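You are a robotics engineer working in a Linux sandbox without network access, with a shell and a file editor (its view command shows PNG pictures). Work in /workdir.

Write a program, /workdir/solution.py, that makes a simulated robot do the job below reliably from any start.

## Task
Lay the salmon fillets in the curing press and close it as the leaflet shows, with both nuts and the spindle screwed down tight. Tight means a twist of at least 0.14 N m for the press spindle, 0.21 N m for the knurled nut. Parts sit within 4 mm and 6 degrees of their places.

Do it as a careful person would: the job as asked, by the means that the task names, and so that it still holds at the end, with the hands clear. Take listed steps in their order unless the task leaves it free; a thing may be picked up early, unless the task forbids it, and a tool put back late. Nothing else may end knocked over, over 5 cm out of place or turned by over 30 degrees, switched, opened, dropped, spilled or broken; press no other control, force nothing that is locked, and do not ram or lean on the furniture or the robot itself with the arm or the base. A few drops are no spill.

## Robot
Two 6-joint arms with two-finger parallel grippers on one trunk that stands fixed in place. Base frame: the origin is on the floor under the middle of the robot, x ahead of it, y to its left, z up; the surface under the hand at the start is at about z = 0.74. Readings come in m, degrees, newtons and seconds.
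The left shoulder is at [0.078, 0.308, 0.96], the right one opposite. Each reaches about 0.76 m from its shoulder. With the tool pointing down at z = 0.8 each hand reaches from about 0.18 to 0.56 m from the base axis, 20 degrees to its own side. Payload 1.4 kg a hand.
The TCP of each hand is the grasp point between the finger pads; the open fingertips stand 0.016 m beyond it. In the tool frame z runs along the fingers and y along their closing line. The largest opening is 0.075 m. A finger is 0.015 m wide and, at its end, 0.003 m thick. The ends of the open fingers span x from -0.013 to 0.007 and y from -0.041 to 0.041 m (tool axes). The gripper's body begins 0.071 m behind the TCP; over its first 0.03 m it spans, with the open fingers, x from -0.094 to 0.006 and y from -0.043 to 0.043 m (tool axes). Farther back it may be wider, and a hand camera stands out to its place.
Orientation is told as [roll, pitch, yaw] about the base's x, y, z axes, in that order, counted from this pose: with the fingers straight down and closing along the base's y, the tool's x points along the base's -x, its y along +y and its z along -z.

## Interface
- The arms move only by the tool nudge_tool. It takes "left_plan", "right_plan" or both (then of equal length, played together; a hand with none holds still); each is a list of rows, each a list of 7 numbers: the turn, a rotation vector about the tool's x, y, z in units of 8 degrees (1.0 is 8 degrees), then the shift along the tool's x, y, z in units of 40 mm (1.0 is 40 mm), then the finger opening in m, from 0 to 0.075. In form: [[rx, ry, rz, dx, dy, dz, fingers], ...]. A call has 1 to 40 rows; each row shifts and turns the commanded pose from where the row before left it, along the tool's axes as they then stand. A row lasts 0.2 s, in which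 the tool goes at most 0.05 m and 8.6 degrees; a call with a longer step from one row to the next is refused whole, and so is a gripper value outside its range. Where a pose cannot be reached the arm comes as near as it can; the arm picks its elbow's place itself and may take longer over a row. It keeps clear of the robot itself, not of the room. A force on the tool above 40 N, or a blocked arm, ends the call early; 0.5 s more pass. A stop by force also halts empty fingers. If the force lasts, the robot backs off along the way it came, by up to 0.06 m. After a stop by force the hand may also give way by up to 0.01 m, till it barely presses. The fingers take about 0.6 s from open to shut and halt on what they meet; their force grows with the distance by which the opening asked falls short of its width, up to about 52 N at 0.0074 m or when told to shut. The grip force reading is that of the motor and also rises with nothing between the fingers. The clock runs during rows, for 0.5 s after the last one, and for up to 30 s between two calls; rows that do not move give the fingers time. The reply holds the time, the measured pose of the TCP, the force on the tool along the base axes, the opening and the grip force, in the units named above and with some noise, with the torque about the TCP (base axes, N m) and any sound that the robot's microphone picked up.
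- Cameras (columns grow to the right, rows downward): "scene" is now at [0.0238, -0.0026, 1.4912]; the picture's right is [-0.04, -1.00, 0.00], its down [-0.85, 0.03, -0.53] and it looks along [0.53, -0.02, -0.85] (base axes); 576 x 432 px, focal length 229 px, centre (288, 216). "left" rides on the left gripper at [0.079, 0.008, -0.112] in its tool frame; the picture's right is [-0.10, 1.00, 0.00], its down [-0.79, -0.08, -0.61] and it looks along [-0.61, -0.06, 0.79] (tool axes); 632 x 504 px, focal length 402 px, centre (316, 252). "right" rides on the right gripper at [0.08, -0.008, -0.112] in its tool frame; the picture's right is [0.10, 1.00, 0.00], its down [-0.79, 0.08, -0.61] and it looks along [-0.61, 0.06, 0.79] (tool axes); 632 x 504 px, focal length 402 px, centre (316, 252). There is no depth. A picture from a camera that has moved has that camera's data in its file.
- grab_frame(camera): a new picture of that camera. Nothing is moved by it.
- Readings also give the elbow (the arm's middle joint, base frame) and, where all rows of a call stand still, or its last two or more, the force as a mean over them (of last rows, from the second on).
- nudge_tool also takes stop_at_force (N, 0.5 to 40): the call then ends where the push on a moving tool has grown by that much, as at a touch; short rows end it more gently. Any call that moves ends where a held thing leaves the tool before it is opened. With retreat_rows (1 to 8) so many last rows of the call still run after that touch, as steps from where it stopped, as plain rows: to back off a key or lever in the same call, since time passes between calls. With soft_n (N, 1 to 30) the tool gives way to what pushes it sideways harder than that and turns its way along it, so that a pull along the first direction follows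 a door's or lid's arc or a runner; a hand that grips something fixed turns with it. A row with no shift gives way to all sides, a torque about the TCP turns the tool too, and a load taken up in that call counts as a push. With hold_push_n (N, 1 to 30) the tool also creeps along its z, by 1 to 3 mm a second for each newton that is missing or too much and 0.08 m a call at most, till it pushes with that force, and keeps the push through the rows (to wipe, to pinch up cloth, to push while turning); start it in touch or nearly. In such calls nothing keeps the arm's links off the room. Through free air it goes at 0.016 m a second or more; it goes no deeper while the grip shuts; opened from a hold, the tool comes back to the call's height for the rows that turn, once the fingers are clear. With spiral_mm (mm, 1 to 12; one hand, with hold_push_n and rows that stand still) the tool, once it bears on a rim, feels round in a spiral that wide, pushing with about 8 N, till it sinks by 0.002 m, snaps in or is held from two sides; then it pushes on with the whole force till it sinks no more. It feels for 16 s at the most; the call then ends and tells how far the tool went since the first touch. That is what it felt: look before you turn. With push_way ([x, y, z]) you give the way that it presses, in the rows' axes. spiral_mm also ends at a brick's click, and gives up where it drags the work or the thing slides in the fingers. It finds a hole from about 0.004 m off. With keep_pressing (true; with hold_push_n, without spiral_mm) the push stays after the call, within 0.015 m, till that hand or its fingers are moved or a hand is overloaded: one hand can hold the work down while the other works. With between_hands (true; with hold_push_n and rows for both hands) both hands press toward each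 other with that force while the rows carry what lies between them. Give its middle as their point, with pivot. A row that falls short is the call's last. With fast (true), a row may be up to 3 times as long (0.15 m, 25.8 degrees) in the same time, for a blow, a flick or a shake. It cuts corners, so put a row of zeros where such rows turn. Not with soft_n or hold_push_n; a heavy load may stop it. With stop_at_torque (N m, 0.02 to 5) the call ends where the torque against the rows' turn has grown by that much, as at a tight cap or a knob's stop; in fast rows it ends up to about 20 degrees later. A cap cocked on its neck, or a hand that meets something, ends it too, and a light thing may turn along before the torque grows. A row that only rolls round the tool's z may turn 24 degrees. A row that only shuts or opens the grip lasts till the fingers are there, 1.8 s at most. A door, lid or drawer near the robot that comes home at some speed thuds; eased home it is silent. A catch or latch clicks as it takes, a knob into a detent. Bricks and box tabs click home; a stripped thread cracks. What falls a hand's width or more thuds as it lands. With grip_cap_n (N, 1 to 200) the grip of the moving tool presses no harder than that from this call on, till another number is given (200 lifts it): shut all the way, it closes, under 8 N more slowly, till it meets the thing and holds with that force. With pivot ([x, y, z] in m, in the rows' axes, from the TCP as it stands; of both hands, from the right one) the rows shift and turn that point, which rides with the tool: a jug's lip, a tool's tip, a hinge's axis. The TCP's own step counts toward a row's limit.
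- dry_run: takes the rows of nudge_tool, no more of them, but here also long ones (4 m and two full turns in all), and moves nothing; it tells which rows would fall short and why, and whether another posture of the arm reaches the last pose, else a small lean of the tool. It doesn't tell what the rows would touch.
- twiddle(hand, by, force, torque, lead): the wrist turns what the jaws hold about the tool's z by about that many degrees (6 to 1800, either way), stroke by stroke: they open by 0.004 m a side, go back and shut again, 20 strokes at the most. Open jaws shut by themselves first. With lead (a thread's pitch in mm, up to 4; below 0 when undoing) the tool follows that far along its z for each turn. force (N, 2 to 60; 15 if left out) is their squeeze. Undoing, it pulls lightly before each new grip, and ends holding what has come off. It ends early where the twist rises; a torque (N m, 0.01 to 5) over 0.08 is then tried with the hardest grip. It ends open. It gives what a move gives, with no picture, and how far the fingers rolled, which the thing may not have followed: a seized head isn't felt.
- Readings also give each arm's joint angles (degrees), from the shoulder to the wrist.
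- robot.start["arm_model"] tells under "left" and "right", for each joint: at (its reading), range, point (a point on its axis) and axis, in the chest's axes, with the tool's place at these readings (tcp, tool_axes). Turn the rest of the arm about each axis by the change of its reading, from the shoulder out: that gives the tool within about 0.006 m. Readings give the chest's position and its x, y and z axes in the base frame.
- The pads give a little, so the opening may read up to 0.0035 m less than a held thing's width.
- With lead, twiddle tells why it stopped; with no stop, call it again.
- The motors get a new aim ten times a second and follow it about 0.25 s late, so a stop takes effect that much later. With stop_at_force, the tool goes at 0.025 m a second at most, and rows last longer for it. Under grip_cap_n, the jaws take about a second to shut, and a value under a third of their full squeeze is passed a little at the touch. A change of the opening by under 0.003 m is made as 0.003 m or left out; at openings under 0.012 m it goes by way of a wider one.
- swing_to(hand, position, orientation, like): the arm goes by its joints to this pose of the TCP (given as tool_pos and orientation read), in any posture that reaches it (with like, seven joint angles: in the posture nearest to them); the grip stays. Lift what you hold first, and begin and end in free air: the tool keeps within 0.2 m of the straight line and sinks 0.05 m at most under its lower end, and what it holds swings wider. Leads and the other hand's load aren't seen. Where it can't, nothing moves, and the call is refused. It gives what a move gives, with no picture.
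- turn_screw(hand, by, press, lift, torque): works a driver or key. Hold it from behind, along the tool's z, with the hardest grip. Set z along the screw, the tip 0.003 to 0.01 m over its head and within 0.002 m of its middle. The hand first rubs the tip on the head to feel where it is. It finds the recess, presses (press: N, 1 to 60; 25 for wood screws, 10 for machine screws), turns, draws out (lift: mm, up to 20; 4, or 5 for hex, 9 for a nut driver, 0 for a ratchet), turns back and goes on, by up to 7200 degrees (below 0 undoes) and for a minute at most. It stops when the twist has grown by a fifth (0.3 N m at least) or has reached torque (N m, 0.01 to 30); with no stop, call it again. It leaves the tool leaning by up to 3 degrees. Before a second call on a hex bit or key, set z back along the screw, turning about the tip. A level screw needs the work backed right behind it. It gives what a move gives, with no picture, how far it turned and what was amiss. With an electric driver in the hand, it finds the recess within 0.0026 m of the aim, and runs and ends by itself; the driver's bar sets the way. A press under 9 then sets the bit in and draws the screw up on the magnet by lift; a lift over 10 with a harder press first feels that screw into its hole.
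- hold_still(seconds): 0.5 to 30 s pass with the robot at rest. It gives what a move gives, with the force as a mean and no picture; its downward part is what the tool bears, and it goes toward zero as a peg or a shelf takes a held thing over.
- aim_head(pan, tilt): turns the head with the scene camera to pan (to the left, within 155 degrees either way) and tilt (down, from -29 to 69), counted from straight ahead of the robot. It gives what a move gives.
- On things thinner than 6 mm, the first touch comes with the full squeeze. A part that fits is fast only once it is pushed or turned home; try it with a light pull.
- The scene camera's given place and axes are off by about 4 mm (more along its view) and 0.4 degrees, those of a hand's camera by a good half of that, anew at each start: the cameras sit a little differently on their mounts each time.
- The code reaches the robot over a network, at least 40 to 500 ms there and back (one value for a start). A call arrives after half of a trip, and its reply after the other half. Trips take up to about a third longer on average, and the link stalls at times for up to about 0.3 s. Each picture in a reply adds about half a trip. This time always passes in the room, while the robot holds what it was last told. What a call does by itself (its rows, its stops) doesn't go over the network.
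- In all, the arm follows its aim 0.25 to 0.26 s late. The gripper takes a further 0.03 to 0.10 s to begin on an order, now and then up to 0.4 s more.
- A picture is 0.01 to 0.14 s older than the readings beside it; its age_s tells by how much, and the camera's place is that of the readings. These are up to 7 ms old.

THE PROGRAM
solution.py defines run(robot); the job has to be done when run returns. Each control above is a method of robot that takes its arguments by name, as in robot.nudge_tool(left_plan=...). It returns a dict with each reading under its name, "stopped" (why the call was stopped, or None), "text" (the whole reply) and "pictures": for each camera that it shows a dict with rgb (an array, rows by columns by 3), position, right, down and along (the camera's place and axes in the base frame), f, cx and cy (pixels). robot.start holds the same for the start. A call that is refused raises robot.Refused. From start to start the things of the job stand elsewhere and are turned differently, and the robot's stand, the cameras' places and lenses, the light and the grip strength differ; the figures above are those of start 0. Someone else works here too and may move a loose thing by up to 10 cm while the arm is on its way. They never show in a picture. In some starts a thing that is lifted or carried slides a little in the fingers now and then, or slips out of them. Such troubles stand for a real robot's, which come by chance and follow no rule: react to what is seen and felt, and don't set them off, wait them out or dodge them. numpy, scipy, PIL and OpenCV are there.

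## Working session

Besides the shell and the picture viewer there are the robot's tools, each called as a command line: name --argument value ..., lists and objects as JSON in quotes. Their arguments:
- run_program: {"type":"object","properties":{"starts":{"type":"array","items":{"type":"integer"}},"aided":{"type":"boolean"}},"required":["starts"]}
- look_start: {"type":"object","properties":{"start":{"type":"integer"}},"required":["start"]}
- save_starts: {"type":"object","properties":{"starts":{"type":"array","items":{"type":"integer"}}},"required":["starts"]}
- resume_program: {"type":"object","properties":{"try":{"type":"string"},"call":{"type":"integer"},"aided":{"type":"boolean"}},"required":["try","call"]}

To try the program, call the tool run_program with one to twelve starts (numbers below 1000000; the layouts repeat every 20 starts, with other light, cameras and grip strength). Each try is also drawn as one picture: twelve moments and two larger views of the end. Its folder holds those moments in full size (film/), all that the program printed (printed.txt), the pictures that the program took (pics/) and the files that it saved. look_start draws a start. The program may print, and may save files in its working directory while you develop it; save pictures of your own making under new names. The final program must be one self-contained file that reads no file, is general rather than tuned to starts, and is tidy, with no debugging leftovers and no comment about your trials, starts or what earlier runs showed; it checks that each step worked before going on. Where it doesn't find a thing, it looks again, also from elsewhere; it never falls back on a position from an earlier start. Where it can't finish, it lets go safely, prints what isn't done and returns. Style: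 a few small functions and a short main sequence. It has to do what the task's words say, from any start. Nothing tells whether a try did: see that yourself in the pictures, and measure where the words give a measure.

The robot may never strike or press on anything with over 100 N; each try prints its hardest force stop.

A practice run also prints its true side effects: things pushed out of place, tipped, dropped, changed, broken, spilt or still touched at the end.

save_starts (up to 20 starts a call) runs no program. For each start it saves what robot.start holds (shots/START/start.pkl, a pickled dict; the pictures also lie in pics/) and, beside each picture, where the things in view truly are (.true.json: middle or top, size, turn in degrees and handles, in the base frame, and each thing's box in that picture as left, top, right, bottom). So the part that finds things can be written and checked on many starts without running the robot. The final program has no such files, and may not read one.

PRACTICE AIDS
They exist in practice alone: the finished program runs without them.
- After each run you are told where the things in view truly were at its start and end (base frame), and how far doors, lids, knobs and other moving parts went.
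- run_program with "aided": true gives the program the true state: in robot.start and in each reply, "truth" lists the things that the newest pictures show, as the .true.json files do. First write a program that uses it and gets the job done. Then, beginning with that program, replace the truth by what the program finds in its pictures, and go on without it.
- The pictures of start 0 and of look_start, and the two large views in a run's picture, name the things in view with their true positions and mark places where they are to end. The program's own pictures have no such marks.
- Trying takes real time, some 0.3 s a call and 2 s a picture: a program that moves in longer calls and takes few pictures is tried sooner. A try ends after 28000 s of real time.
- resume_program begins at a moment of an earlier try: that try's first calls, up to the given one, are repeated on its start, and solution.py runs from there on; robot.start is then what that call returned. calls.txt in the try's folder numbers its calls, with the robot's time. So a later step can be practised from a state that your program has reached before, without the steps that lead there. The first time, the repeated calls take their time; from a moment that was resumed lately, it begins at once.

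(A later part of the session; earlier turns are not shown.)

```bash
cd /workdir && cat src/d_world.py src/e_move.py
```

```text
# ---------------------------------------------------------------- finding and following the parts

# Mean and spread of log(R/G), log(B/G) and log(G), counted from the table's grey.
COLOURS = {
    'table': ((0, -.01, -.1), (.03, .05, .3)), 'wood': ((.19, -.34, 0), (.05, .09, .35)),
    'blue': ((-.27, .6, -.5), (.15, .25, .5)), 'white': ((.015, -.07, .38), (.04, .05, .16)),
    'salmon': ((.7, -.78, -.35), (.2, .22, .4)), 'yellow': ((.1, -.8, .25), (.06, .25, .22)),
    'green': ((-.14, -.63, .2), (.09, .2, .45)), 'linen': ((.06, -.16, .15), (.04, .05, .17)),
    'red': ((.95, -.1, -.8), (.3, .2, .5)), 'black': ((0, -.05, -1.4), (.1, .12, .45)),
    'brass': ((.3, -1.05, -.35), (.12, .3, .45)), 'steel': ((.05, -.11, -.35), (.04, .07, .3))}
SLOPES = np.array([(s * np.cos(a), s * np.sin(a)) for s in np.arange(0, .45, .03) for a in np.arange(24) * np.pi / 12])


class World:
    """The parts as far as they are known, and a grid of places on the table."""

    def __init__(self):
        self.belief, self.things, self.rim = Belief(), [], None
        self.grid = np.array([(x, y, TABLE) for x in np.arange(.2, .92, .004) for y in np.arange(-.7, .7, .004)])

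    def of(self, kind):
        return [thing for thing in self.things if thing.kind is kind]

    def add(self, kind):
        thing = Thing(kind)
        self.belief.add(thing, np.ones(6))
        return thing

    def forget(self, thing):
        self.things = [other for other in self.things if other is not thing]

    def find_table(self, view):
        """Cuts the grid down to the table's top."""
        grey = view.sample(self.tint(view, 'table'), view.project(self.grid)) > .5
        grey = cv2.erode(grey.reshape(len(np.unique(self.grid[:, 0])), -1).astype(np.uint8), np.ones((3, 3)))
        _, labels, stats, _ = cv2.connectedComponentsWithStats(grey)
        large = 1 + np.flatnonzero(stats[1:, cv2.CC_STAT_AREA] > .1 * stats[1:, cv2.CC_STAT_AREA].max())
        box = cv2.boxPoints(cv2.minAreaRect(cv2.findNonZero(np.isin(labels, large).astype(np.uint8))))
        self.grid = self.grid[cv2.fillConvexPoly(0 * grey, box.round().astype(np.int32), 1).ravel() > 0]
        self.rim = cv2.convexHull(np.float32(self.grid[:, :2]))

    def ground(self, points, without=None):
        """The height of whatever lies topmost at these places."""
        z = np.full(len(points), TABLE)
        for thing in self.things:
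            if thing is not without and not thing.held and thing.kind.bears and lean(thing.pose) < 5:
                local = apply(inv(thing.pose), points)
                for x, y, a, b, _, _, top in thing.kind.solids[thing.kind.solids[:, 2:4].min(1) > .015]:
                    inside = (abs(local[:, 0] - x) < a) & (abs(local[:, 1] - y) < b)
                    z[inside] = np.maximum(z[inside], thing.pose[2, 3] + top)
        return z

    def rested(self, thing, T):
        """The pose that the thing takes when it is let down at T, and whether the ground there is uneven."""
        if lean(T) > 45 or thing.kind.radius > .08:
            return T, False
        foot = apply(level(T, 0), skin_of(thing.kind.body * [1, 1, 1, 1, 1, 0, 0], .003))
        ground = self.ground(foot, thing)
        heights = (ground - SLOPES @ (foot - T[:3, 3])[:, :2].T).max(1)
        best = np.argmin(heights + .002 * norm(SLOPES, axis=1))
        tipped = twist([0, 0, 0, SLOPES[best, 1], -SLOPES[best, 0], 0])
        return shift(T[0, 3], T[1, 3], heights[best]) @ tipped @ spin('z', heading(T[:3, 0])), np.ptp(ground) > .003

    def lay(self, thing, T, mm, degrees):
        """Takes the thing to be lying at about T."""
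        pose, uneven = self.rested(thing, T)
        z, tilt = (1.5, 6) if uneven else (1, 2) if lean(T) > 45 else (.5 if pose[2, 3] > TABLE + .002 else .2, .25)
        self.hand_over(thing, None, pose, spread((mm, mm, z), (tilt, tilt, degrees)))
        if thing.kind is SPINDLE:
            self.belief.cov[thing.at[5], thing.at[5]] = .1

    def hand_over(self, thing, carrier, pose, sigma):
        """The thing is now at this pose, give or take sigma along the room's axes, and moves with the carrier."""
        thing.place, thing.carrier = inv(carrier.pose) @ pose if carrier else pose, carrier
        self.belief.reset(thing, sigma, pose[:3, :3].T)

    def attach(self, thing, arm, site):
        """The thing is now between the fingers, which draw the site to their middle and square it up."""
        held = inv(arm.tool) @ thing.pose @ site
        turn = np.cross(held[:3, 1], [0, 1, 0])
        held = shift(held[0, 3], 0, held[2, 3]) @ twist([0, 0, 0, *turn]) @ frame(held[:3, :3])
        self.hand_over(thing, arm, arm.tool @ held @ inv(site), spread(.5, .6))
        self.unsettle(thing, 1 + 15 * norm(turn), 1.5)

    def unrest(self, thing, mm, degrees):
        """The covariance of a slide and turn: about the pads if the thing is held, else on its ground."""
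        if thing.held:
            A = adjoint(inv(thing.place) @ shift(z=.008))
            sigma = spread((mm, mm / 4, mm), (degrees / 4, degrees, degrees / 4))
        else:
            A, tip = adjoint(frame(thing.pose[:3, :3].T)), .4 * (thing.kind in SITES and thing.pose[2, 3] > TABLE + .002)
            sigma = spread((mm, mm, mm * tip), np.array([tip, tip, 1]) * degrees / max(1, thing.kind.radius / .06))
        return A @ np.diag(sigma ** 2) @ A.T

    def unsettle(self, thing, mm, degrees):
        self.belief.cov[np.ix_(thing.at, thing.at)] += self.unrest(thing, mm, degrees)

    def coupling(self, observer, thing):
        """How the thing's pose, counted from a camera's bearer or from another thing, depends on the state."""
        H = np.zeros((6, len(self.belief.cov)))
        A = adjoint(inv(thing.pose))
        H[:, thing.at] = np.eye(6)
        H[:, observer.at] -= A @ observer.sensitivity()
        if thing.carrier:
            H[:, thing.carrier.at] += A @ thing.carrier.sensitivity()
        return H

    def tint(self, view, colour):
        """Each pixel's likelihood of having that colour."""
        if view.tints is None:
            shade = np.log(cv2.GaussianBlur(view.rgb, (0, 0), .5).astype(np.float32) + 8)
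            shade = shade @ np.float32([[1, 0, 0], [-1, -1, 1], [0, 1, 0]])
            bare = self.grid[::23][(abs(self.grid[::23, :2] - [.56, 0]) < [.24, .45]).all(1)]
            bare = bare[view.visible(bare, self.things)]
            if view.owner.white is None or len(bare) > 250:
                view.owner.white = np.median(view.sample(shade, view.project(bare)), 0)
            odds = {name: (1 + (((shade - view.owner.white - np.float32(mean)) / np.float32(sd)) ** 2).sum(2) / 6) ** -5
                    for name, (mean, sd) in COLOURS.items()}
            total = sum(odds.values()) + .003
            view.tints = {name: p / total for name, p in odds.items()}
        return sum(view.tints[name] for name in colour.split())

    def match(self, view, thing, outline, doubt=0):
        """Fits the thing's outline in the view. Gives how well it fits and the update called for."""
        H, C = self.coupling(view.owner, thing), inv(view.owner.camera) @ thing.pose
        fit = view.fit(*outline, C, H @ self.belief.cov @ H.T + np.diag(spread(.1, .05) ** 2) + doubt)
        floor = np.diag((thing.kind.rough / 1500 / np.repeat([1, thing.kind.radius], 3)) ** 2)
        weight = inv(np.eye(6) / view.trust(thing, len(outline[0])) + fit.info @ floor)
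        return fit.share, (H, weight @ fit.info, weight @ fit.evidence)

    def measure(self, view, thing, least=.55):
        """Updates the belief from the thing's outline. Gives how well that fits, or None if it is hidden.
        The thing is taken to have slid only where that fits clearly better."""
        outline = view.outline(thing, self.things)
        count, slid = len(outline[0]), (0, 0)
        if count < 10:
            return None
        share, update = self.match(view, thing, outline)
        slides = [(3, 6)] + [(7, 18)] * (thing.held or thing.kind is BASE) + [(25, 40)] * bool(thing.kind is BASE and share < .45)
        for slide in slides * (count > 40):
            needed = max(share + .05 + 1 / count ** .5, .62)
            if needed < .95 and (other := self.match(view, thing, outline, self.unrest(thing, *slide)))[0] > needed:
                (share, update), slid = other, slide
        if share > least:
            self.unsettle(thing, *slid)
            self.belief.fuse(*update)
        return share

    def review(self, view):
        """Measures the things in view, the plainest first. Gives how well each fits."""
        counts = {thing: len(view.outline(thing, self.things)[0]) / thing.kind.rough ** .5 for thing in self.things}
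        shares = {thing: self.measure(view, thing) for thing in sorted(counts, key=counts.get)[::-1] if counts[thing]}
        return {thing: share for thing, share in shares.items() if share is not None}

    def places(self, view, thing, near):
        """Poses at which the picture has the thing's colour and not round it, best first."""
        kind = thing.kind
        grid = self.grid if near is None else self.grid[norm(self.grid[:, :2] - near[:2], axis=1) < .14]
        grid = np.c_[grid[:, :2], self.ground(grid, thing)][::1 + 2 * (kind.radius > .08)]
        tint = view.blank(self.tint(view, kind.colour), [
            t for t in self.things if t is not thing and (t.kind.colour in kind.colour or t.kind is LEAFLET)])
        x, y, a, b, r, z0, z1 = kind.body
        z, gap = (z0 + z1) / 2, .005 + .4 * (z1 - z0)
        inner = np.random.default_rng(0).permutation(skin_of((x, y, .9 * a, .9 * b, .9 * r, z, z), a / 4))[:80]
        ring = skin_of((x, y, a + gap, b + gap, r + gap, z, z), a / 3)
        ring = np.unique(ring[kind.distance(ring) > .9 * gap], axis=0)
        found, stances = [], kind.stances()
        for T in stances:
            def seen(spots, points):
                return view.sample(tint, view.project(spots[:, None] + apply(T, points))).mean(1)
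            spots = grid[seen(grid, inner[:6]) > .15]
            score = seen(spots, inner) - seen(spots, ring)
            for _ in range(1 + 6 // len(stances)):
                if score.max(initial=0) > .12:
                    spot = spots[score.argmax()]
                    found.append((score.max(), shift(*spot) @ T))
                    score[norm(spots - spot, axis=1) < .012] = 0
        found.sort(key=lambda item: -item[0])
        return [item for item in found if item[0] > .5 * found[0][0]][:26 if kind is SPINDLE else 7]

    def find(self, view, thing, near=None):
        """Searches the picture for the thing, anywhere or near a place."""
        before, trials = (thing.place, self.belief.cov.copy()), []
        least = .4 if isinstance(view.owner, Head) else .68
        for score, T in self.places(view, thing, near):
            self.lay(thing, T, 4, 5)
            outline = view.outline(thing, self.things)
            share, update = self.match(view, thing, outline) if len(outline[0]) >= 10 else (0, None)
            if share > least and score + 1.5 * share > 1.2:
                trials.append(((score + 1.5 * share - 1) * len(outline[0]) ** .5, T, update))
        if not trials:
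            thing.place, self.belief.cov = before
            return False
        _, T, update = max(trials, key=lambda trial: trial[0])
        self.lay(thing, T, 30, 10)
        self.belief.fuse(*update)
        self.unsettle(thing, 700 * norm(T[:3, 3] - view.owner.camera[:3, 3]) / view.f, 2)
        self.things += [thing] * (thing not in self.things)
        return True


# ---------------------------------------------------------------- moving the arms

class Arm(Chain):
    """An arm that goes to true poses. Its joints stick, so the aim leads each joint by its play,
    and by what the joint was last seen to trail."""
    PLAY = np.array([.07, .28, .1, .6, .5, .5])
    TRAIL = np.array([.4, .5, .5, 2.5, 2.5, 1.5])
    LARGE = np.array([1, 1, 1, 0, 0, 0])

    def __init__(self, robot, name, belief):
        super().__init__(name, belief)
        self.robot, self.opening, self.load, self.grip, self.other, self.ahead = robot, OPEN, None, None, None, []
        self.home = hand_pose((.22, .48 * self.side, 1.03), 48 * self.side, 10)
        self.sample = robot.start['pictures'][name]
        self.read(robot.start)
        self.aim, self.way, self.trail, self.touching = self.q, np.zeros(6), np.zeros(6), False

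    @property
    def holding(self):
        return self.width > .4 * self.grip.width

    def read(self, reply):
        R = Rotation.from_euler('xyz', reply[f'{self.name}_orientation'], degrees=True).as_matrix()
        self.q = self.solve(frame(R, reply[f'{self.name}_tool_pos']) @ DOWNWARD)[0]
        self.width = reply[f'{self.name}_width']
        self.force, self.torque = (np.array(reply[f'{self.name}_{key}']) for key in ('force', 'wrist_torque'))

    def rows(self, aims):
        poses = [self.links(q)[6] for q in (self.aim, *aims)]
        for A, B in zip(poses, poses[1:]):
            x = untwist(inv(A) @ B)
            steps = [A, *between(A, B, 1 + int(max(norm(x[:3]) / .048, np.degrees(norm(x[3:])) / 8.4)))]
            for x in (untwist(inv(a) @ b) for a, b in zip(steps, steps[1:])):
                yield np.r_[np.degrees(x[3:]) / 8, x[:3] / .04, self.opening].tolist()

    def send(self, aims, **options):
        """Plays joint aims as rows. Gives why they were stopped, if they were."""
        before, rows = self.q, list(self.rows(aims))
        for first in range(0, len(rows), 40):
            reply = self.robot.nudge_tool(**{f'{self.name}_plan': rows[first:first + 40]}, **options)
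            if stopped := reply['stopped'] or 'short by' in reply['text'] and 'a row fell short':
                break
        self.read(reply)
        self.aim = self.q if stopped else aims[-1]
        keep = np.exp(-norm(self.q - before) / 40)
        self.error[16:] *= keep
        self.belief.loosen(self.at[16:], self.REST, keep)
        return stopped

    def paced(self, path, step, degrees):
        """Joint aims from here along a path, a step or so many degrees apart."""
        fine, cost = [self.q], [0]
        for goal in path:
            for q in np.linspace(fine[-1], goal, 2 + int(abs(goal - fine[-1]).max() / 3))[1:]:
                x = untwist(inv(self.links(fine[-1])[6]) @ self.links(q)[6])
                cost.append(cost[-1] + max(norm(x[:3]) / step, np.degrees(norm(x[3:])) / degrees, 1e-6))
                fine.append(q)
        marks = np.linspace(0, cost[-1], int(cost[-1]) + 2)
        points = np.transpose([np.interp(marks, cost, column) for column in np.transpose(fine)])
        aims, changes = [], np.diff(points, axis=0)
        for change, q in zip([changes[0], *changes], points):
            self.way = np.where(abs(change) > .02, np.sign(change), self.way)
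            aims.append(q + self.PLAY * self.way + self.trail)
        return aims

    def follow(self, path, step, touch=False, rest=3, degrees=7, **options):
        """Goes along a path of joint angles and comes to rest, in free air or in touch with something,
        which bends the arm. Gives whether it came to the path's end."""
        aims = self.paced(path, step, degrees)
        stopped = self.send(aims + aims[-1:] * rest, **options)
        if touch or self.touching:
            self.belief.cov[self.at[16:], self.at[16:]] += (1.5 * self.REST) ** 2
        elif rest and not stopped:
            self.trail = np.clip(self.aim - self.q - self.PLAY * self.way, -self.TRAIL, self.TRAIL)
        self.touching = touch
        if stopped and not any(word in stopped for word in ('short', 'torque')):
            raise Trouble(f'the {self.name} arm was stopped: {stopped}')
        return not stopped

    def travel(self, legs, opening):
        """Follows the legs of a route; the fingers take their new opening once the first is done."""
        for path, step in legs:
            if path and not self.follow(path, step, rest=3 * (path[-1] is legs[-1][0][-1])):
                raise Trouble(f'the {self.name} arm did not get through')
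            self.opening = opening

    def line(self, *goals):
        """The joint angles along straight lines through these poses."""
        path = [self.joints(T) for A, B in zip((self.tool, *goals), goals) for x in [untwist(inv(A) @ B)]
                for T in between(A, B, 1 + int(max(norm(x[:3]) / .01, norm(x[3:]) / .1)))]
        if path[-1] is None:
            raise Trouble(f'the {self.name} arm cannot reach that far')
        return [q for q in path if q is not None]

    def glide(self, goal, step=.01, touch=False):
        self.follow(self.line(goal), step, touch)

    def slope(self, points):
        """How points of the hand move with the joints (m per degree), in rows of three."""
        axes = np.radians(self.sensitivity()[:, :6].T)
        return np.vstack([(axes[:, :3] + np.cross(axes[:, 3:], p)).T for p in apply(self.tool, points)])

    def creep(self, point, moves, touch=False):
        """Shifts a point of the hand through small offsets with the large joints alone, which stick least."""
        steps = np.linalg.pinv(self.slope([point]) * self.LARGE, 1e-3)
        self.follow([self.q + steps @ move for move in moves], .003, touch)

    def miss(self, goal, points):
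        """How far points of the hand are from where they are with the tool at the goal; height counts half."""
        return (apply(goal, points) - apply(self.tool, points)) * [1, 1, .5]

    def trim(self, goal, points, within):
        """Works the miss off by small steps, with the wrist only while the hand's bearing is wrong."""
        for tries in range(8):
            miss, J = self.miss(goal, points), self.slope(points) * np.tile([1, 1, .5], len(points))[:, None]
            large, whole = (solve(K.T @ K + 1e-8 * np.eye(6), K.T @ miss.ravel()) for K in (J * self.LARGE, J))
            left = norm(miss - (J @ large).reshape(-1, 3), axis=1).max()
            if left > within * (1 + .4 * tries) and tries < 4:
                self.follow(self.line(goal) if abs(whole).max() > 2 else [self.q + whole], .01)
            elif norm((J @ large).reshape(-1, 3).mean(0)) > within * (.7 + .08 * tries):
                self.follow([self.q + large], .01)
            else:
                return

    def jaws(self, opening, **options):
        self.opening = float(min(opening, OPEN))
        self.send([self.aim] * 2, **options)

    def let_go(self, opening):
        """Takes the aim back to where the arm is, so that it does not spring, and opens."""
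        self.trail = np.zeros(6)
        self.send([self.q] * 2)
        self.jaws(opening)

    def view(self):
        view = View(self.robot.grab_frame(camera=self.name)['pictures'][self.name], self)
        self.mask_hand(view)
        self.other.mask_hand(view)
        return view
```

```bash
cd /workdir && cat src/f_plan.py
```

```text
# ---------------------------------------------------------------- clearance and routes

@functools.cache
def hand_spheres(opening):
    """Spheres on the gripper, in the tool's frame: rows of x, y, z, radius and the clearance wanted."""
    points = [*skin_of(slab(100, 86, -90, -71, '', x=-44)[0], .013)]
    for sections in (finger(opening, side) for side in ENDS):
        for a, b, c, d in [*sections, *(sections[1:] + sections[:-1]) / 2]:
            count = 2 + int((a - d)[0] / .009)
            points += [*np.linspace(a, d, count), *np.linspace(b, c, count)]
    spheres = np.vstack([np.c_[points, np.zeros(len(points))],
                         np.linspace([-.044, 0, -.115, .03], [-.044, 0, -.166, .03], 4),
                         np.linspace([-.015, 0, -.115, .008], [.07, 0, -.112, .008], 8),
                         [[.08, y, -.112, .017] for y in (-.008, .008)]])
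    return np.c_[spheres, .002 + .045 * np.minimum(norm(spheres[:, :3] - [0, 0, .016], axis=1), .2)]


def spine(links):
    """Points along the middle of the forearm, the wrist and the hand."""
    return np.vstack([apply(links[2], np.linspace([.06, 0, .06], [.22, 0, .06], 6)), apply(links[3], [[0, 0, 0], [0, 0, -.04]]),
                      apply(links[4], [[.03, 0, 0], [.06, 0, 0]]),
                      apply(links[6], [[-.044, 0, -.14], [-.044, 0, -.08], [0, 0, 0], [.05, 0, -.112]])])


class Space:
    """An arm's obstacles: the table, the parts, and the other arm if it stays beside.
    One part may be left out, or taken to lie at another pose."""

    def __init__(self, world, arm, without=None, at=None, beside=False):
        bodies = [(thing.kind, thing.pose) for thing in world.things if thing is not without and thing.carrier is not arm]
        bodies += [] if at is None else [(without.kind, at)]
        self.arm, self.bodies = arm, [(kind, T[:3, 3], inv(T)) for kind, T in bodies]
        self.other = np.vstack([spine(arm.other.links(q)) for q in (arm.other.q, *arm.other.ahead)]) if beside else 9 * UP

    def gaps(self, spheres):
        """The distance to the table and to each near part, as a share of what is wanted."""
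        points, radii, wanted = spheres[:, :3], spheres[:, 3], spheres[:, 4]
        low, high = points.min(0), points.max(0)
        gaps = [((points[:, 2] - TABLE - radii) / wanted).min()]
        for kind, centre, back in self.bodies:
            if norm(centre - np.clip(centre, low, high)) < kind.radius + .06:
                local = apply(back, points)
                k = (abs(local - kind.box[0]) - kind.box[1]).max(1) < radii + 3 * wanted
                if k.any():
                    gaps.append(((kind.distance(local[k]) - radii[k]) / wanted[k]).min())
        return np.array(gaps)

    def clearances(self, q, opening, load=None):
        """The same for the whole arm and its load. The fingertips may all but brush the ground."""
        links = shift(z=.002) @ self.arm.stance() @ self.arm.links(q + self.arm.slack(q))
        hand, middle = hand_spheres(round(opening, 3)), spine(links)
        spheres = [np.c_[apply(links[6], hand[:, :3]), hand[:, 3:]], np.c_[middle[:10], np.tile([.036, .01], (10, 1))]]
        if load:
            skin = apply(load.place, load.kind.skin)
            spheres.append(np.c_[apply(links[6], skin), 0 * skin[:, 0], .004 + .04 * norm(skin, axis=1)])
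        apart = norm(middle[:, None] - self.other, axis=-1).min()
        return np.r_[self.gaps(np.vstack(spheres)), (apart - .13) / .015]

    def room(self, path, opening, load):
        return min((self.clearances(q, opening, load).min() for q in path), default=9)

    def crowding(self, q, opening):
        gaps = self.clearances(q, opening)
        return (np.maximum(0, 2.5 - gaps) ** 3).sum() / 4 if gaps.min() > .4 else np.inf

    def open_above(self, T, opening, load):
        path = climb(self.arm, T, max(TABLE + .22, T[2, 3] + .04))
        return path is not None and self.room(path, opening, load) > .45


def strain(q):
    """The cost of a posture near the arm's limits."""
    if q is None:
        return np.inf
    return (max(0, 50 - q[2]) / 25) ** 2 + (q[5] / 120) ** 2 * .3 + (q[5] / 120) ** 8 + ((q[4] - 90) / 80) ** 4 + (q[3] / 90) ** 8


def climb(arm, T, z):
    """Joint angles on the way from T up to the height z. Where the reach ends, the hand tips outward, then draws back."""
    path, give = [], 0
    outward = shift(*T[:3, 3]) @ spin('z', heading(T[:3, 3] - arm.shoulder))
    for rise in np.linspace(0, z - T[2, 3], 2 + int((z - T[2, 3]) / .02))[1:] if z > T[2, 3] else []:
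        while True:
            q = arm.joints(outward @ shift(-.005 * max(0, give - 12), 0, rise) @ spin('y', -1.5 * min(give, 12)) @ inv(outward) @ T)
            if q is not None and q[2] > 19 + min(8, 70 * rise):
                break
            if (give := give + 1) > 50:
                return None
        path.append(q)
    return path


def above(arm, T, height):
    """The pose that the arm comes to when it climbs from T."""
    path = climb(arm, T, T[2, 3] + height)
    if path is None:
        raise Trouble(f'the {arm.name} arm cannot reach that far')
    return arm.true_pose(path[-1])


def route(world, arm, goal, opening):
    """The lowest clear way to a pose: the legs up, across and down, each as joint angles and a step."""
    space, end, best = Space(world, arm, beside=True), arm.joints(goal), (-np.inf, None)
    if end is None:
        raise Trouble(f'the {arm.name} arm cannot reach that far')
    openings = arm.width, max(arm.width, opening), max(arm.width * bool(arm.load), opening)
    for z in TABLE + np.array([0, .09, .13, .17, .21, .25, .29, .33]):
        up, down = climb(arm, arm.tool, z), climb(arm, goal, z)
        if up is not None and down is not None:
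            a, b = [arm.q, *up][-1], [end, *down][-1]
            legs = up, list(np.linspace(a, b, 3 + int(abs(b - a).max() / 2.5))), [end, *down][-2::-1]
            rooms = [space.room(leg, width, arm.load) for leg, width in zip(legs, openings)]
            worth = min(rooms[1], 2.5 * rooms[2], 2.5) + min(3 * rooms[0], 1)
            clear = rooms[1] > min(1, space.room([a], openings[1], arm.load) - .1) and rooms[2] > .4
            if clear and worth > best[0] + .05:
                best = worth, [(leg, top * np.clip(room / 2, .4, 1)) for leg, room, top in zip(legs, rooms, (.025, .04, .025))]
            if worth == 3.5:
                break
    if best[1] is None:
        raise Trouble(f'the {arm.name} arm has no clear way')
    return best[1] if best[1][2][0] else best[1][:2]


# ---------------------------------------------------------------- grips

def sites(width, low, high, spots=((0, 0),), turns=(0,), cost=0):
    """Where a part is gripped (mm): at spots, across a width, with the fingertips down to low and the pads
    touching up to high. At turn 0 the fingers close along the part's y."""
    return [(cost + (x / 60) ** 2 * (len(spots) > 1), shift(x / 1000, y / 1000, (low + high) / 2000) @ spin('z', turn),
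             width / 1000, (high - low) / 1000) for x, y in spots for turn in turns]


HOVER = .035
PAD = np.array([(x, 0, z) for z in range(-4, 17, 2) for x in np.linspace(np.interp(-z, -FINGER_Z, FINGER_BACK), 6.8, 5)]) / 1000
TILTS = (-30, -15, 0, 10, 20, 30, 38, 45, 50, 54, 58)
SITES = {
    DISH: sites(2.5, 12, 36, [(x, 57.75) for x in (-30, 0, 30)], (0, 180)) + sites(2.5, 12, 36, [(90.75, 0)], (90, 270), 1),
    RACK: sites(3, 32, 58, [(84.2, 0)], (90, 270)) + sites(32, 32, 58, [(84.2, 0)], (0, 180), 1),
    SACHET: [site for low in (3, 6, 8) for site in sites(22, low, 16, [(x, 0) for x in (-12, 0, 12)], cost=(low / 6) ** 2)],
    FILLET: [site for x in (0, -8, 8, -16, 16) for low in (4, 8, 12) for site in sites(48, low, 24, [(x, 0)], cost=(x / 7) ** 2 + low / 8)],
    LEMON: sites(42, 2, 10), CUCUMBER: sites(41, 2, 10), CAP: sites(37, 2, 14),
    PLATE: sites(27.5, 10, 26, turns=range(0, 180, 15)),
    BEAM: sites(38, 2, 20, [(x, 0) for x in (-95, -75, -50, -25, 0, 25, 50, 75, 95)]),
    COLLAR: sites(28, 1.5, 9), NUT: sites(30, 4, 16), SPINDLE: sites(44, 60, 75, turns=(0, 15, 30, 45))}
LYING_SITES = sites(44, 14, 34, [(5, 0)], (0, 180))

# Site and tool count from the thing, final is the tool's pose counted from the seat.
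Grip = collections.namedtuple('Grip', 'cost arm site tool width final opening', defaults=(None, None))


@functools.cache
def grip_at(depth, tilt, swing):
    """The tool's pose in a site's frame, tilted about the closing line, which is level but may be swung."""
    R = spin('z', swing) @ spin('y', -tilt) @ DOWNWARD
    pad = apply(R, PAD)
    middle = pad[pad[:, 2] < pad[:, 2].min() + depth].mean(0)
    return shift(-middle[0], -middle[1], -depth / 2 - pad[:, 2].min()) @ R


def grips(arms, kind, pose, rough=False):
    """Ways to hold a thing that lies at this pose, cheapest first. Rough ones may be swung."""
    base, places = np.eye(4), SITES[kind]
    if lean(pose) > 45:
        base, places = inv(pose) @ shift(*apply(pose, [0, 0, .0625])[:2], TABLE) @ spin('z', heading(pose[:3, 2])), LYING_SITES
    swings = (0, -15, 15, -30, 30, -42, 42) if rough and kind in (FILLET, SACHET, SPINDLE) else (0,)
    return sorted((Grip(cost + (tilt / 45) ** 2 + (tilt < 0) + (swing / 15) ** 2, arm, base @ site,
                        base @ site @ grip_at(depth, tilt, swing), width + .0004 * abs(swing))
                   for cost, site, width, depth in places for tilt in TILTS for swing in swings for arm in arms),
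                  key=lambda grip: grip.cost)


def best_pose(space, poses, openings, spares, limit=30):
    """The cheapest of these tool poses that has room, and reach for some spare moves: cost, index, opening."""
    arm, best = space.arm, (limit, None, None)
    for cost, i, q in sorted((strain(q), i, q) for i, q in enumerate(map(arm.joints, poses))):
        if cost >= best[0]:
            break
        if all(arm.joints(spare @ poses[i]) is not None for spare in spares):
            best = min([best] + [(cost + space.crowding(q, opening), i, opening) for opening in openings], key=lambda b: b[0])
    return best


def placings(world, arms, thing, pose, task):
    """The grips of a thing that lies at this pose which can bring it to its seat, cheapest first."""
    goal, spaces, found = task.goal(), {arm: Space(world, arm, thing) for arm in arms}, []
    turns = [spin('z', turn) for turn in range(0, 360, 180 if thing.kind.period == 180 else 15)]
    spares = [shift(.006, 0, task.hover)] + [goal @ spin('z', -60) @ inv(goal) @ shift(.003, 0, .008)] * bool(task.torque)
    for grip in grips(arms, thing.kind, pose):
        space, load = spaces[grip.arm], Thing(thing.kind, inv(grip.tool))
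        cost, i, _ = best_pose(space, [goal @ turn @ grip.tool for turn in turns], [grip.width + .005], spares)
        if i is not None and space.open_above(shift(z=task.hover) @ goal @ turns[i] @ grip.tool, grip.width, load):
            found.append(grip._replace(cost=grip.cost + cost, final=turns[i] @ grip.tool))
    return sorted(found, key=lambda grip: grip.cost)


def choose(world, thing, pose, options, limit=30):
    """The best of these grips that can take the thing where it lies, if any."""
    spaces, best = {arm: Space(world, arm, thing, pose) for arm in {grip.arm for grip in options}}, None
    turns = [spin('z', turn) for turn in range(0, 360, 360 if lean(pose) > 45 else thing.kind.period or 15)]
    spare = shift(.002, 0, .045 if thing.kind is SPINDLE and lean(pose) < 45 else .02)
    for grip in itertools.takewhile(lambda grip: grip.cost < limit, options):
        space, openings = spaces[grip.arm], [min(grip.width + gap, OPEN) for gap in (.0045, .007, .013, .022)]
        cost, i, opening = best_pose(space, [pose @ turn @ grip.tool for turn in turns], openings, [spare], limit - grip.cost)
        if i is not None and space.open_above(pose @ turns[i] @ grip.tool, opening, None):
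            limit = grip.cost + cost
            best = grip._replace(cost=limit, site=turns[i] @ grip.site, tool=turns[i] @ grip.tool, opening=opening)
    return best


# ---------------------------------------------------------------- handier places

def awkward(arm, kind, T):
    """The cost of a place on the table: things lie best at a handy distance, pointing at the shoulder."""
    way = T[:3, 3] - arm.shoulder
    turn = wrap(heading(T[:3, 2 if lean(T) > 45 else 0]) - heading(way), 360 if kind is SPINDLE else kind.period or 1)
    return ((norm(way[:2]) - .38) / .08) ** 2 + (turn / 35) ** 2


def elbow_room(world, space, kind, T):
    """The least distance of a thing at T from the table's edge and from other things."""
    skin = apply(T, kind.skin)
    inside = min(cv2.pointPolygonTest(world.rim, p[:2], True) for p in apply(T, skin_of(kind.body, 1)))
    return min(inside, .02 * space.gaps(np.c_[skin, np.tile([0, .02], (len(skin), 1))])[1:].min(initial=3))


def free_spot(world, arm, task):
    """The place on the table for the arm's load from which it is best taken to its seat."""
    thing, space, found = arm.load, Space(world, arm), []
    kind = thing.kind
    rest = min((kind.rests[0] @ spin('z', side - heading(thing.place[1])) for side in (90, 270)),
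               key=lambda T: (T @ inv(thing.place))[2, 2])
    options = placings(world, (arm, arm.other), thing, shift(z=TABLE) @ rest, task)
    takers = {grip.arm: grip.cost for grip in options[::-1]} or {arm: 0}
    spots = [shift(*arm.shoulder[:2], TABLE) @ spin('z', azimuth) @ shift(radius) @ spin('z', turn) @ rest
             for radius in np.arange(.3, .66, .035) for azimuth in range(-63, 64, 7) for turn in range(0, 360, 20)]
    places = collections.Counter()
    for T in sorted(spots, key=lambda T: min(cost + awkward(taker, kind, T) for taker, cost in takers.items())):
        tool, place = T @ inv(thing.place), (*T[:2, 3] // .03, heading(T[:3, 0]) // 30 * bool(kind.period))
        q = arm.joints(shift(z=.004) @ tool)
        if places[place] < 3 and strain(q) < 3 and (room := elbow_room(world, space, kind, T)) > .008:
            cost = strain(q) + max(0, 3 - room / .012) ** 2 + space.crowding(q, arm.width + .012)
            if cost < np.inf and space.open_above(shift(z=.02) @ tool, arm.width, thing):
                grip = choose(world, thing, T, options)
                found.append((cost + (grip.cost if grip else 40 + awkward(arm, kind, T)), T))
                places[place] += 1
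        if len(found) > (25 if any(cost < 30 for cost, _ in found) else 120):
            break
    if not found:
        raise Trouble(f'there is no place to set the {kind.name} down')
    return min(found, key=lambda item: item[0])[1]


def touches(arm, point, rolls):
    """Tool poses that set the closed fingertips' lowest edge on a point."""
    for tilt, roll, aside in itertools.product((25, 35, 45, 52, 57, 61, 65), rolls, (0, -25, 25, -50, 50)):
        T = hand_pose((0, 0, 0), heading(point - arm.shoulder) + aside, tilt, roll)
        tips = apply(T, [finger(0, side)[0] for side in ENDS]).reshape(-1, 3)
        yield shift(*point - tips[tips[:, 2] < tips[:, 2].min() + .0005].mean(0)) @ T


def pulls(arm, thing):
    """Ways to draw a thing with the fingertips: a cost, the point where they catch it and the legs of their path.
    The beam is hooked by a hole, other things behind their far edge or as near to that as the arm gets."""
    def leg(degrees, length):
        return spin('z', degrees)[:3, 0] * length
    if thing.kind is BEAM:
        ways = [leg(degrees, length) for degrees in range(0, 360, 30) for length in (.05, .1, .15)]
        for end, first, second in itertools.product(ENDS, ways, ways):
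            if first @ second > 0:
                yield 10 * (norm(first) + norm(second)), apply(thing.pose, [end * STUD_X / 1000, 0, .02]), (first, second)
        return
    skin = apply(thing.pose, np.vstack([skin_of(size, .003) for size in thing.kind.solids]))
    middle = skin.mean(0)
    for aside, short, length in itertools.product(range(-100, 101, 25), np.arange(0, .045, .007), (.03, .05, .08, .12)):
        way = leg(heading(arm.shoulder - middle) + aside, 1)
        strip = skin[abs(np.cross(skin - middle, way)[:, 2]) < .005]
        point = middle + way * (((strip - middle) @ way).min() - .008 + short)
        yield 200 * short + (aside / 30) ** 2 + 30 * max(0, length - .08), np.r_[point[:2], strip[:, 2].max()], (way * length,)


def trail(thing, point, legs):
    """The poses that the thing takes as it is drawn; the beam follows its hook like a trailer."""
    T, poses = thing.pose, []
    for step in (leg / count for leg in legs for count in [round(norm(leg) / .01)] for _ in range(count)):
        tail = (T[:3, 3] - point) * [1, 1, 0]
        turn = np.degrees(np.cross(step, tail)[2] / norm(tail) / .19) if thing.kind is BEAM else 0
        T, point = shift(*point + step) @ spin('z', turn) @ shift(*-point) @ T, point + step
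        poses.append(T)
    return poses


def clear_pulls(world, arms, thing):
    """The pulls that have room, handiest first: the arm, the tool's pose at the catch, the legs, the thing's last pose."""
    spaces, starts = {arm: Space(world, arm, thing) for arm in arms}, {}
    options = [(cost + awkward(arm, thing.kind, poses[-1]), arm, point, legs, poses) for arm in arms
               for cost, point, legs in pulls(arm, thing) if norm((point - arm.shoulder)[:2]) < .77
               for poses in [trail(thing, point, legs)]]
    least = min(.005, elbow_room(world, spaces[arms[0]], thing.kind, thing.pose) - .001)
    for _, arm, point, legs, poses in sorted(options, key=lambda option: option[0]):
        space = spaces[arm]

        def cost(T):
            q = arm.joints(T)
            return np.inf if q is None or arm.joints(shift(z=.012) @ T) is None else strain(q) + space.crowding(q, 0)
        if (key := (arm, *point)) not in starts:
            found = [(cost(T), T) for T in touches(arm, point, (0, -45, 45) + (-90, 90) * (thing.kind is not BEAM))]
            starts[key] = [T for c, T in sorted(found, key=lambda item: item[0]) if c < np.inf and space.open_above(T, 0, None)]
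        if starts[key] and all(elbow_room(world, space, thing.kind, T) > least for T in poses[::-1]):
            for T in starts[key][:12]:
                if all(cost(shift(*move) @ T) < np.inf for move in np.cumsum(np.repeat(legs, 3, 0) / 3, 0)):
                    yield arm, T, legs, poses[-1]
                    break


def choose_pull(world, arms, thing):
    """The handiest pull after which the thing can be gripped, or else has the freest way to the robot."""
    found = []
    for pull in itertools.islice(clear_pulls(world, arms, thing), 40):
        arm, _, _, end = pull
        if len(found) < 12 and choose(world, thing, end, grips(arms, thing.kind, end, True), 12):
            return pull
        way = spin('z', heading(arm.shoulder - end[:3, 3]))[:3, 0]
        room = min(elbow_room(world, Space(world, arm, thing), thing.kind, shift(*way * far) @ end) for far in (.02, .04, .06))
        found.append((min(room, .008), pull))
    if not found:
        raise Trouble(f'the {thing.kind.name} is out of reach')
    return max(found, key=lambda item: item[0])[1]
```

```bash
cd /workdir && cat src/g_cell.py src/h_skill.py
```

```text
# ---------------------------------------------------------------- looking

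STOCK = (BASE, LEAFLET, DISH, BOARD, PLATE, RACK, BEAM, BLOCK, FILLET, FILLET, LEMON, LEMON, CUCUMBER, CUCUMBER,
         COLLAR, COLLAR, NUT, NUT, SPINDLE, SACHET, CAP)


def viewpoint(arm, target, distance, tilt, roll=0., above=18., aside=0.):
    """The pose from which the hand camera sees the target so many degrees above its picture's middle."""
    angle = np.radians(38 - above)
    seen = arm.mount[:3, 3] + distance * np.array([-np.sin(angle), 0, np.cos(angle)])
    for more in range(0, 40, 3):
        T = hand_pose((0, 0, 0), heading(np.subtract(target, arm.shoulder)) + aside, tilt + more, roll)
        T = shift(*np.subtract(target, apply(T, seen))) @ T
        if strain(arm.joints(T)) < 1.5:
            break
    return T


def doubt_after(world, arm, q, thing):
    """How unsure (mm) the thing's pose would still be after a picture taken at these joint angles.
    Over the table's level that pose counts from the base."""
    eye, base = copy.copy(arm), world.of(BASE)[0]
    eye.q, eye.width = q, OPEN
    sight = Sight(arm.sample, eye)
    eye.mask_hand(sight)
    arm.other.mask_hand(sight)
    info, known = sight.promise(thing, world.things), world.belief.cov[np.ix_(thing.at, thing.at)]
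    if thing.pose[2, 3] > TABLE + .02:
        A, H = adjoint(inv(thing.pose) @ base.pose), world.coupling(base, thing)
        unsure = A @ inv(sight.promise(base, world.things) + np.diag(spread(1.2, .4) ** -2)) @ A.T
        info, known = solve(np.eye(6) + info @ unsure, info), H @ world.belief.cov @ H.T
    cov = inv(info + inv(known + np.diag(spread(.7, .7) ** 2)))
    return 1000 * np.sqrt(np.diag(cov) @ np.repeat([1, thing.kind.radius ** 2 / 3], 3))


def way_to_view(world, arm, thing):
    """The route to the clear pose from which the arm's camera tells most about the thing, if there is one."""
    space, target, views = Space(world, arm, beside=True), apply(thing.pose, thing.kind.box[0]), []
    for distance, tilt, roll, aside in itertools.product((.2, .26, .33, .4), (0, 25, 45), (0, -60, 60), (0, -35, 35)):
        T = viewpoint(arm, target, distance + thing.kind.radius / 2, tilt, roll, 13, aside)
        if (q := arm.joints(T)) is not None and q[2] < 145 and (cost := space.crowding(q, OPEN)) < .7:
            views.append((cost + strain(q) / 4 + abs(q - arm.q).max() / 300 + doubt_after(world, arm, q, thing), T))
    for _, T in sorted(views, key=lambda view: view[0])[:15]:
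        with contextlib.suppress(Trouble):
            return route(world, arm, T, OPEN)


class Cell:
    """The robot and what it knows."""

    def __init__(self, robot):
        self.robot, self.world = robot, World()
        self.head = Head(self.world.belief)
        self.arms = [Arm(robot, name, self.world.belief) for name in ('left', 'right')]
        self.arms[0].other, self.arms[1].other = self.arms[::-1]
        self.stock = [self.world.add(kind) for kind in STOCK]
        self.base, self.out, self.last = self.stock[0], self.arms[0], None

    def park(self, arm):
        if norm(arm.tool[:3, 3] - arm.home[:3, 3]) > .05:
            arm.travel(route(self.world, arm, arm.home, arm.opening), arm.opening)

    def go(self, arm, goal, opening=OPEN):
        """Brings one arm to a pose, with the other out of its way. A hand with a load stays shut."""
        opening = arm.opening if arm.load else opening
        self.park(arm.other)
        self.out = arm
        arm.travel(route(self.world, arm, goal, opening), opening)

    def watch(self, arm, thing):
        """Brings an empty hand to where it sees the thing well, if there is such a place."""
        if way := way_to_view(self.world, arm, thing):
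            arm.travel(way, OPEN)

    def search(self, view):
        for thing in self.stock:
            if thing not in self.world.things:
                self.world.find(view, thing)
        for spindle, block in itertools.product(self.world.of(SPINDLE), self.world.of(BLOCK)):
            stands = lean(spindle.pose) < 20 and spindle.pose[2, 3] < TABLE + .01
            if stands and norm((spindle.pose - block.pose)[:2, 3]) > .012:
                self.world.lay(block, shift(*spindle.pose[:2, 3], TABLE), 3, 15)

    def overview(self):
        for arm in sorted(self.arms, key=lambda arm: arm is self.out):
            self.park(arm)
        return View(self.robot.grab_frame(camera='scene')['pictures']['scene'], self.head)

    def locate(self, kind, near):
        """The loose thing of that kind that is nearest to a place. If none is known, it is looked for from all sides."""
        def views():
            yield self.overview()
            for target, arm in itertools.product(((.5, .05), (.42, .35), (.36, .05), (.68, .3), (.68, 0)), self.arms):
                self.go(arm, viewpoint(arm, (target[0], target[1] * arm.side, TABLE), .4, 10))
                self.look(arm)
                yield self.last
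        pictures = views()
        while not (things := [thing for thing in self.world.of(kind) if not thing.carrier]):
            if (view := next(pictures, None)) is None:
                raise Trouble(f'the {kind.name} was not found')
            self.search(view)
        return min(things, key=lambda thing: norm(thing.pose[:3, 3] - near))

    def look(self, arm, sought=None):
        """Takes a picture with the hand and brings the belief up to date; a loose part that has left its place
        is sought round it. Gives how well each thing fits."""
        view = self.last = arm.view()
        shares = self.world.review(view)
        for thing, share in shares.items():
            if not thing.carrier and thing.kind in SITES and share < (.55 if thing is sought else .3):
                plain = thing is sought or len(view.outline(thing, self.world.things)[0]) > 50
                if plain and self.world.find(view, thing, thing.pose[:3, 3]):
                    shares[thing] = 1
        return shares

    def survey(self):
        """Finds all parts from above, then learns each arm's errors from views of the press."""
        for arm in self.arms:
            for turn in (0, -25, 25):
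                arm.follow([arm.joints(hand_pose((.55, .3 * arm.side, 1.1), turn, 60))], .04)
                if arm.find_mount(View(self.robot.grab_frame(camera=arm.name)['pictures'][arm.name], arm)) > .7:
                    break
            arm.follow([arm.joints(arm.home)], .04)
        self.robot.aim_head(pan=0, tilt=54)
        view = self.overview()
        self.world.find_table(view)
        self.search(view)
        middle = apply(self.locate(BASE, np.zeros(3)).pose, [0, 0, .03])
        for arm in self.arms:
            self.go(arm, viewpoint(arm, middle, .4, 15))
            doubt = self.world.belief.cov.copy()
            self.world.measure(arm.view(), self.base, .3)
            self.world.belief.cov = doubt
            self.look(arm)
            for target in ((middle, .36, 22, 60), (middle, .36, 22, -60), ((.44, .32 * arm.side, .75), .4, 6, 0, 14),
                           ((.68, .25 * arm.side, .75), .44, 20)):
                self.go(arm, viewpoint(arm, *target))
                self.look(arm)
                self.search(self.last)


# ---------------------------------------------------------------- taking and putting

SQUEEZE = {FILLET: 5, LEMON: 4, CUCUMBER: 4, SACHET: 5}
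CROSS = np.array([[1, 0, 0], [-1, 0, 0], [0, 1, 0], [0, -1, 0]])
FINGERTIPS = [0, 0, .01] + .025 * CROSS
DITHER = [(0, 0), (0, 0), (.001, 0), (-.0005, .0009), (-.0005, -.0009), (-.0015, 0), (.0008, .0013), (.0008, -.0013)]


def confirm(cell, arm, thing):
    """Looks whether the thing still lies where it was."""
    before = thing.pose
    share = cell.look(arm, thing).get(thing)
    if share is not None and share < .45:
        cell.world.forget(thing)
        raise Trouble(f'the {thing.kind.name} is not where it was')
    if thing.kind.distance(apply(inv(before) @ thing.pose, thing.kind.skin)).max() > .008:
        raise Trouble(f'the {thing.kind.name} has moved')


def inspect(cell, thing):
    """Takes a close look at a thing, with the hand that is there already or else the one on its side."""
    arm = cell.out if norm(cell.out.tool[:3, 3] - thing.pose[:3, 3]) < .2 else cell.arms[int(thing.pose[1, 3] < cell.base.pose[1, 3])]
    cell.park(arm.other)
    cell.out = arm
    cell.watch(arm, thing)
    confirm(cell, arm, thing)


def approach(cell, arm, thing, tool, opening, height=0.):
    """Brings the tool from above to a height over a pose that counts from the thing."""
    cell.go(arm, above(arm, thing.pose @ tool, HOVER), opening)
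    confirm(cell, arm, thing)
    arm.trim(above(arm, thing.pose @ tool, HOVER), FINGERTIPS, .002)
    arm.glide(shift(z=height) @ thing.pose @ tool, .008)
    confirm(cell, arm, thing)
    arm.trim(shift(z=height) @ thing.pose @ tool, FINGERTIPS, .0014)


def rise(arm, height=HOVER):
    arm.follow(climb(arm, arm.tool, arm.tool[2, 3] + height) or [arm.q], .01)


def take(cell, thing, grip):
    arm = grip.arm
    approach(cell, arm, thing, grip.tool, grip.opening)
    arm.jaws(0, grip_cap_n=SQUEEZE.get(thing.kind, 200))
    cell.world.attach(thing, arm, grip.site)
    arm.load, arm.grip = thing, grip
    rise(arm, HOVER + .015 * (thing.kind is SPINDLE))
    check_hold(cell, arm)


def check_hold(cell, arm, witness=False):
    """Measures how the load sits in the hand; the other hand may watch too."""
    thing = arm.load
    cell.world.unsettle(thing, .3, 1.5)
    shares = [cell.look(eye).get(thing) for eye in (arm, arm.other)[:1 + witness]]
    if not arm.holding or max([share for share in shares if share is not None], default=1) < .45:
        raise Trouble(f'the {thing.kind.name} is not in the hand as it should be')


def align(cell, arm, goal, within):
    """Brings the load to a pose, which is reckoned anew after each look."""
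    thing = arm.load
    for _ in range(4):
        check_hold(cell, arm, True)
        tool, corners = goal() @ inv(thing.place), apply(thing.place, CROSS * np.maximum(thing.kind.box[1], .025))
        miss = norm(arm.miss(tool, corners), axis=1).max()
        arm.trim(tool, corners, within)
        if miss < within + .0015 and norm(arm.miss(tool, corners).mean(0)) < 1.5 * within:
            return


def release(cell, arm, z=None):
    """Opens as far as there is room and leaves the load to rest, at the height z if that is known."""
    thing, space = arm.load, Space(cell.world, arm)
    pose, arm.load = thing.pose, None
    if z is None:
        cell.world.lay(thing, pose, 2, 3)
    else:
        cell.world.hand_over(thing, None, level(pose, z), spread((1.2, 1.2, .6), (.6, .6, 1.5)))
    arm.let_go(arm.grip.width + max(gap for gap in (.005, .009, .014)
                                    if gap < .006 or space.clearances(arm.q, arm.grip.width + gap).min() > .7))
    rise(arm)


def peck(cell, arm, goal, mouth):
    """Lets a point of the load find into its fit, which it enters with the load at the goal. The hand lines it up,
    sinks with a small wiggle, and if it still rides high, tries again a little aside."""
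    thing = arm.load
    for aside in DITHER:
        arm.glide(shift(z=.004) @ goal() @ inv(thing.place), .004)
        align(cell, arm, lambda: shift(*aside, .004) @ goal(), .0007)
        wiggle = [(.0003 * i * np.cos(i), .0003 * i * np.sin(i), -.006 - .0004 * i) for i in range(9)]
        arm.creep(apply(thing.place, mouth), [(0, 0, -.004), *wiggle, (0, 0, -.01)], True)
        cell.world.unsettle(cell.base, .7, .7)
        check_hold(cell, arm, True)
        if (apply(thing.pose, mouth) - apply(goal(), mouth))[2] < -.003:
            return
    raise Trouble(f'the {thing.kind.name} does not go on')


def put(cell, arm, task):
    """Lowers the load to its seat while the other hand watches."""
    thing, turn = arm.load, arm.grip.final @ inv(arm.grip.tool)

    def seat(z):
        return shift(z=z) @ task.goal() @ turn
    cell.go(arm, seat(task.hover) @ inv(thing.place))
    check_hold(cell, arm)
    ahead = [arm.joints(seat(0) @ spin('z', turn) @ inv(thing.place)) for turn in (0, -30, -60)[:3 if task.torque else 1]]
    arm.ahead = [q for q in ahead if q is not None]
    cell.watch(arm.other, thing)
    arm.ahead = []
    align(cell, arm, lambda: seat(task.hover), .002)
    q = arm.joints(seat(.002) @ inv(thing.place))
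    if q is None or Space(cell.world, arm).clearances(q, arm.grip.width).min() < .3:
        raise Trouble(f'the {thing.kind.name} has shifted in the hand')
    if task.torque:
        start_thread(cell, arm, seat)
        return release(cell, arm, thing.pose[2, 3])
    if thing.kind is BEAM:
        far = STUD_X / 1000 * -np.sign(arm.grip.site[0, 3] + arm.grip.tool[0, 3])
        peck(cell, arm, lambda: seat(task.entry) @ shift(far) @ spin('y', 2.2 * np.sign(far)) @ shift(-far), [far, 0, 0])
        peck(cell, arm, lambda: seat(task.entry) @ shift(-far) @ spin('y', 2.2 * np.sign(far)) @ shift(far), [-far, 0, 0])
    elif thing.kind in (COLLAR, CAP):
        peck(cell, arm, lambda: seat(task.entry), [0, 0, 0])
    threaded_on = thing.kind in (BEAM, COLLAR, CAP)
    arm.glide(seat(.001 if threaded_on else .003) @ inv(thing.place), .005, threaded_on)
    if not threaded_on:
        align(cell, arm, lambda: seat(.002), .001)
    release(cell, arm, seat(0)[2, 3])
    cell.look(arm.other)


def set_down(cell, arm, task):
    """Lays the load on a free part of the table."""
    spot = free_spot(cell.world, arm, task)
    cell.go(arm, above(arm, spot @ inv(arm.load.place), .02))
    check_hold(cell, arm)
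    arm.glide(spot @ inv(arm.load.place), .006, True)
    release(cell, arm)


def draw(cell, thing):
    """Draws a thing that cannot be gripped closer with the closed fingertips."""
    arm, catch, legs, end = choose_pull(cell.world, cell.arms, thing)
    tool = inv(thing.pose) @ catch
    approach(cell, arm, thing, tool, 0, .004)
    down = shift(z=-.006 if thing.kind is BEAM else -.004) @ thing.pose @ tool
    arm.follow(arm.line(down, *(shift(*move) @ down for move in np.cumsum(legs, 0))), .007, True)
    rise(arm)
    cell.world.lay(thing, end, 10, 10)
    cell.world.forget(thing)
    cell.world.find(arm.view(), thing, end[:3, 3])


def empty_hands(cell, task):
    """Gets both hands empty after a trouble."""
    for arm in cell.arms:
        if arm.load and arm.holding:
            set_down(cell, arm, task)
        elif arm.load:
            thing, arm.load = arm.load, None
            cell.world.lay(thing, level(thing.pose, TABLE), 10, 10)
            cell.world.forget(thing)
```

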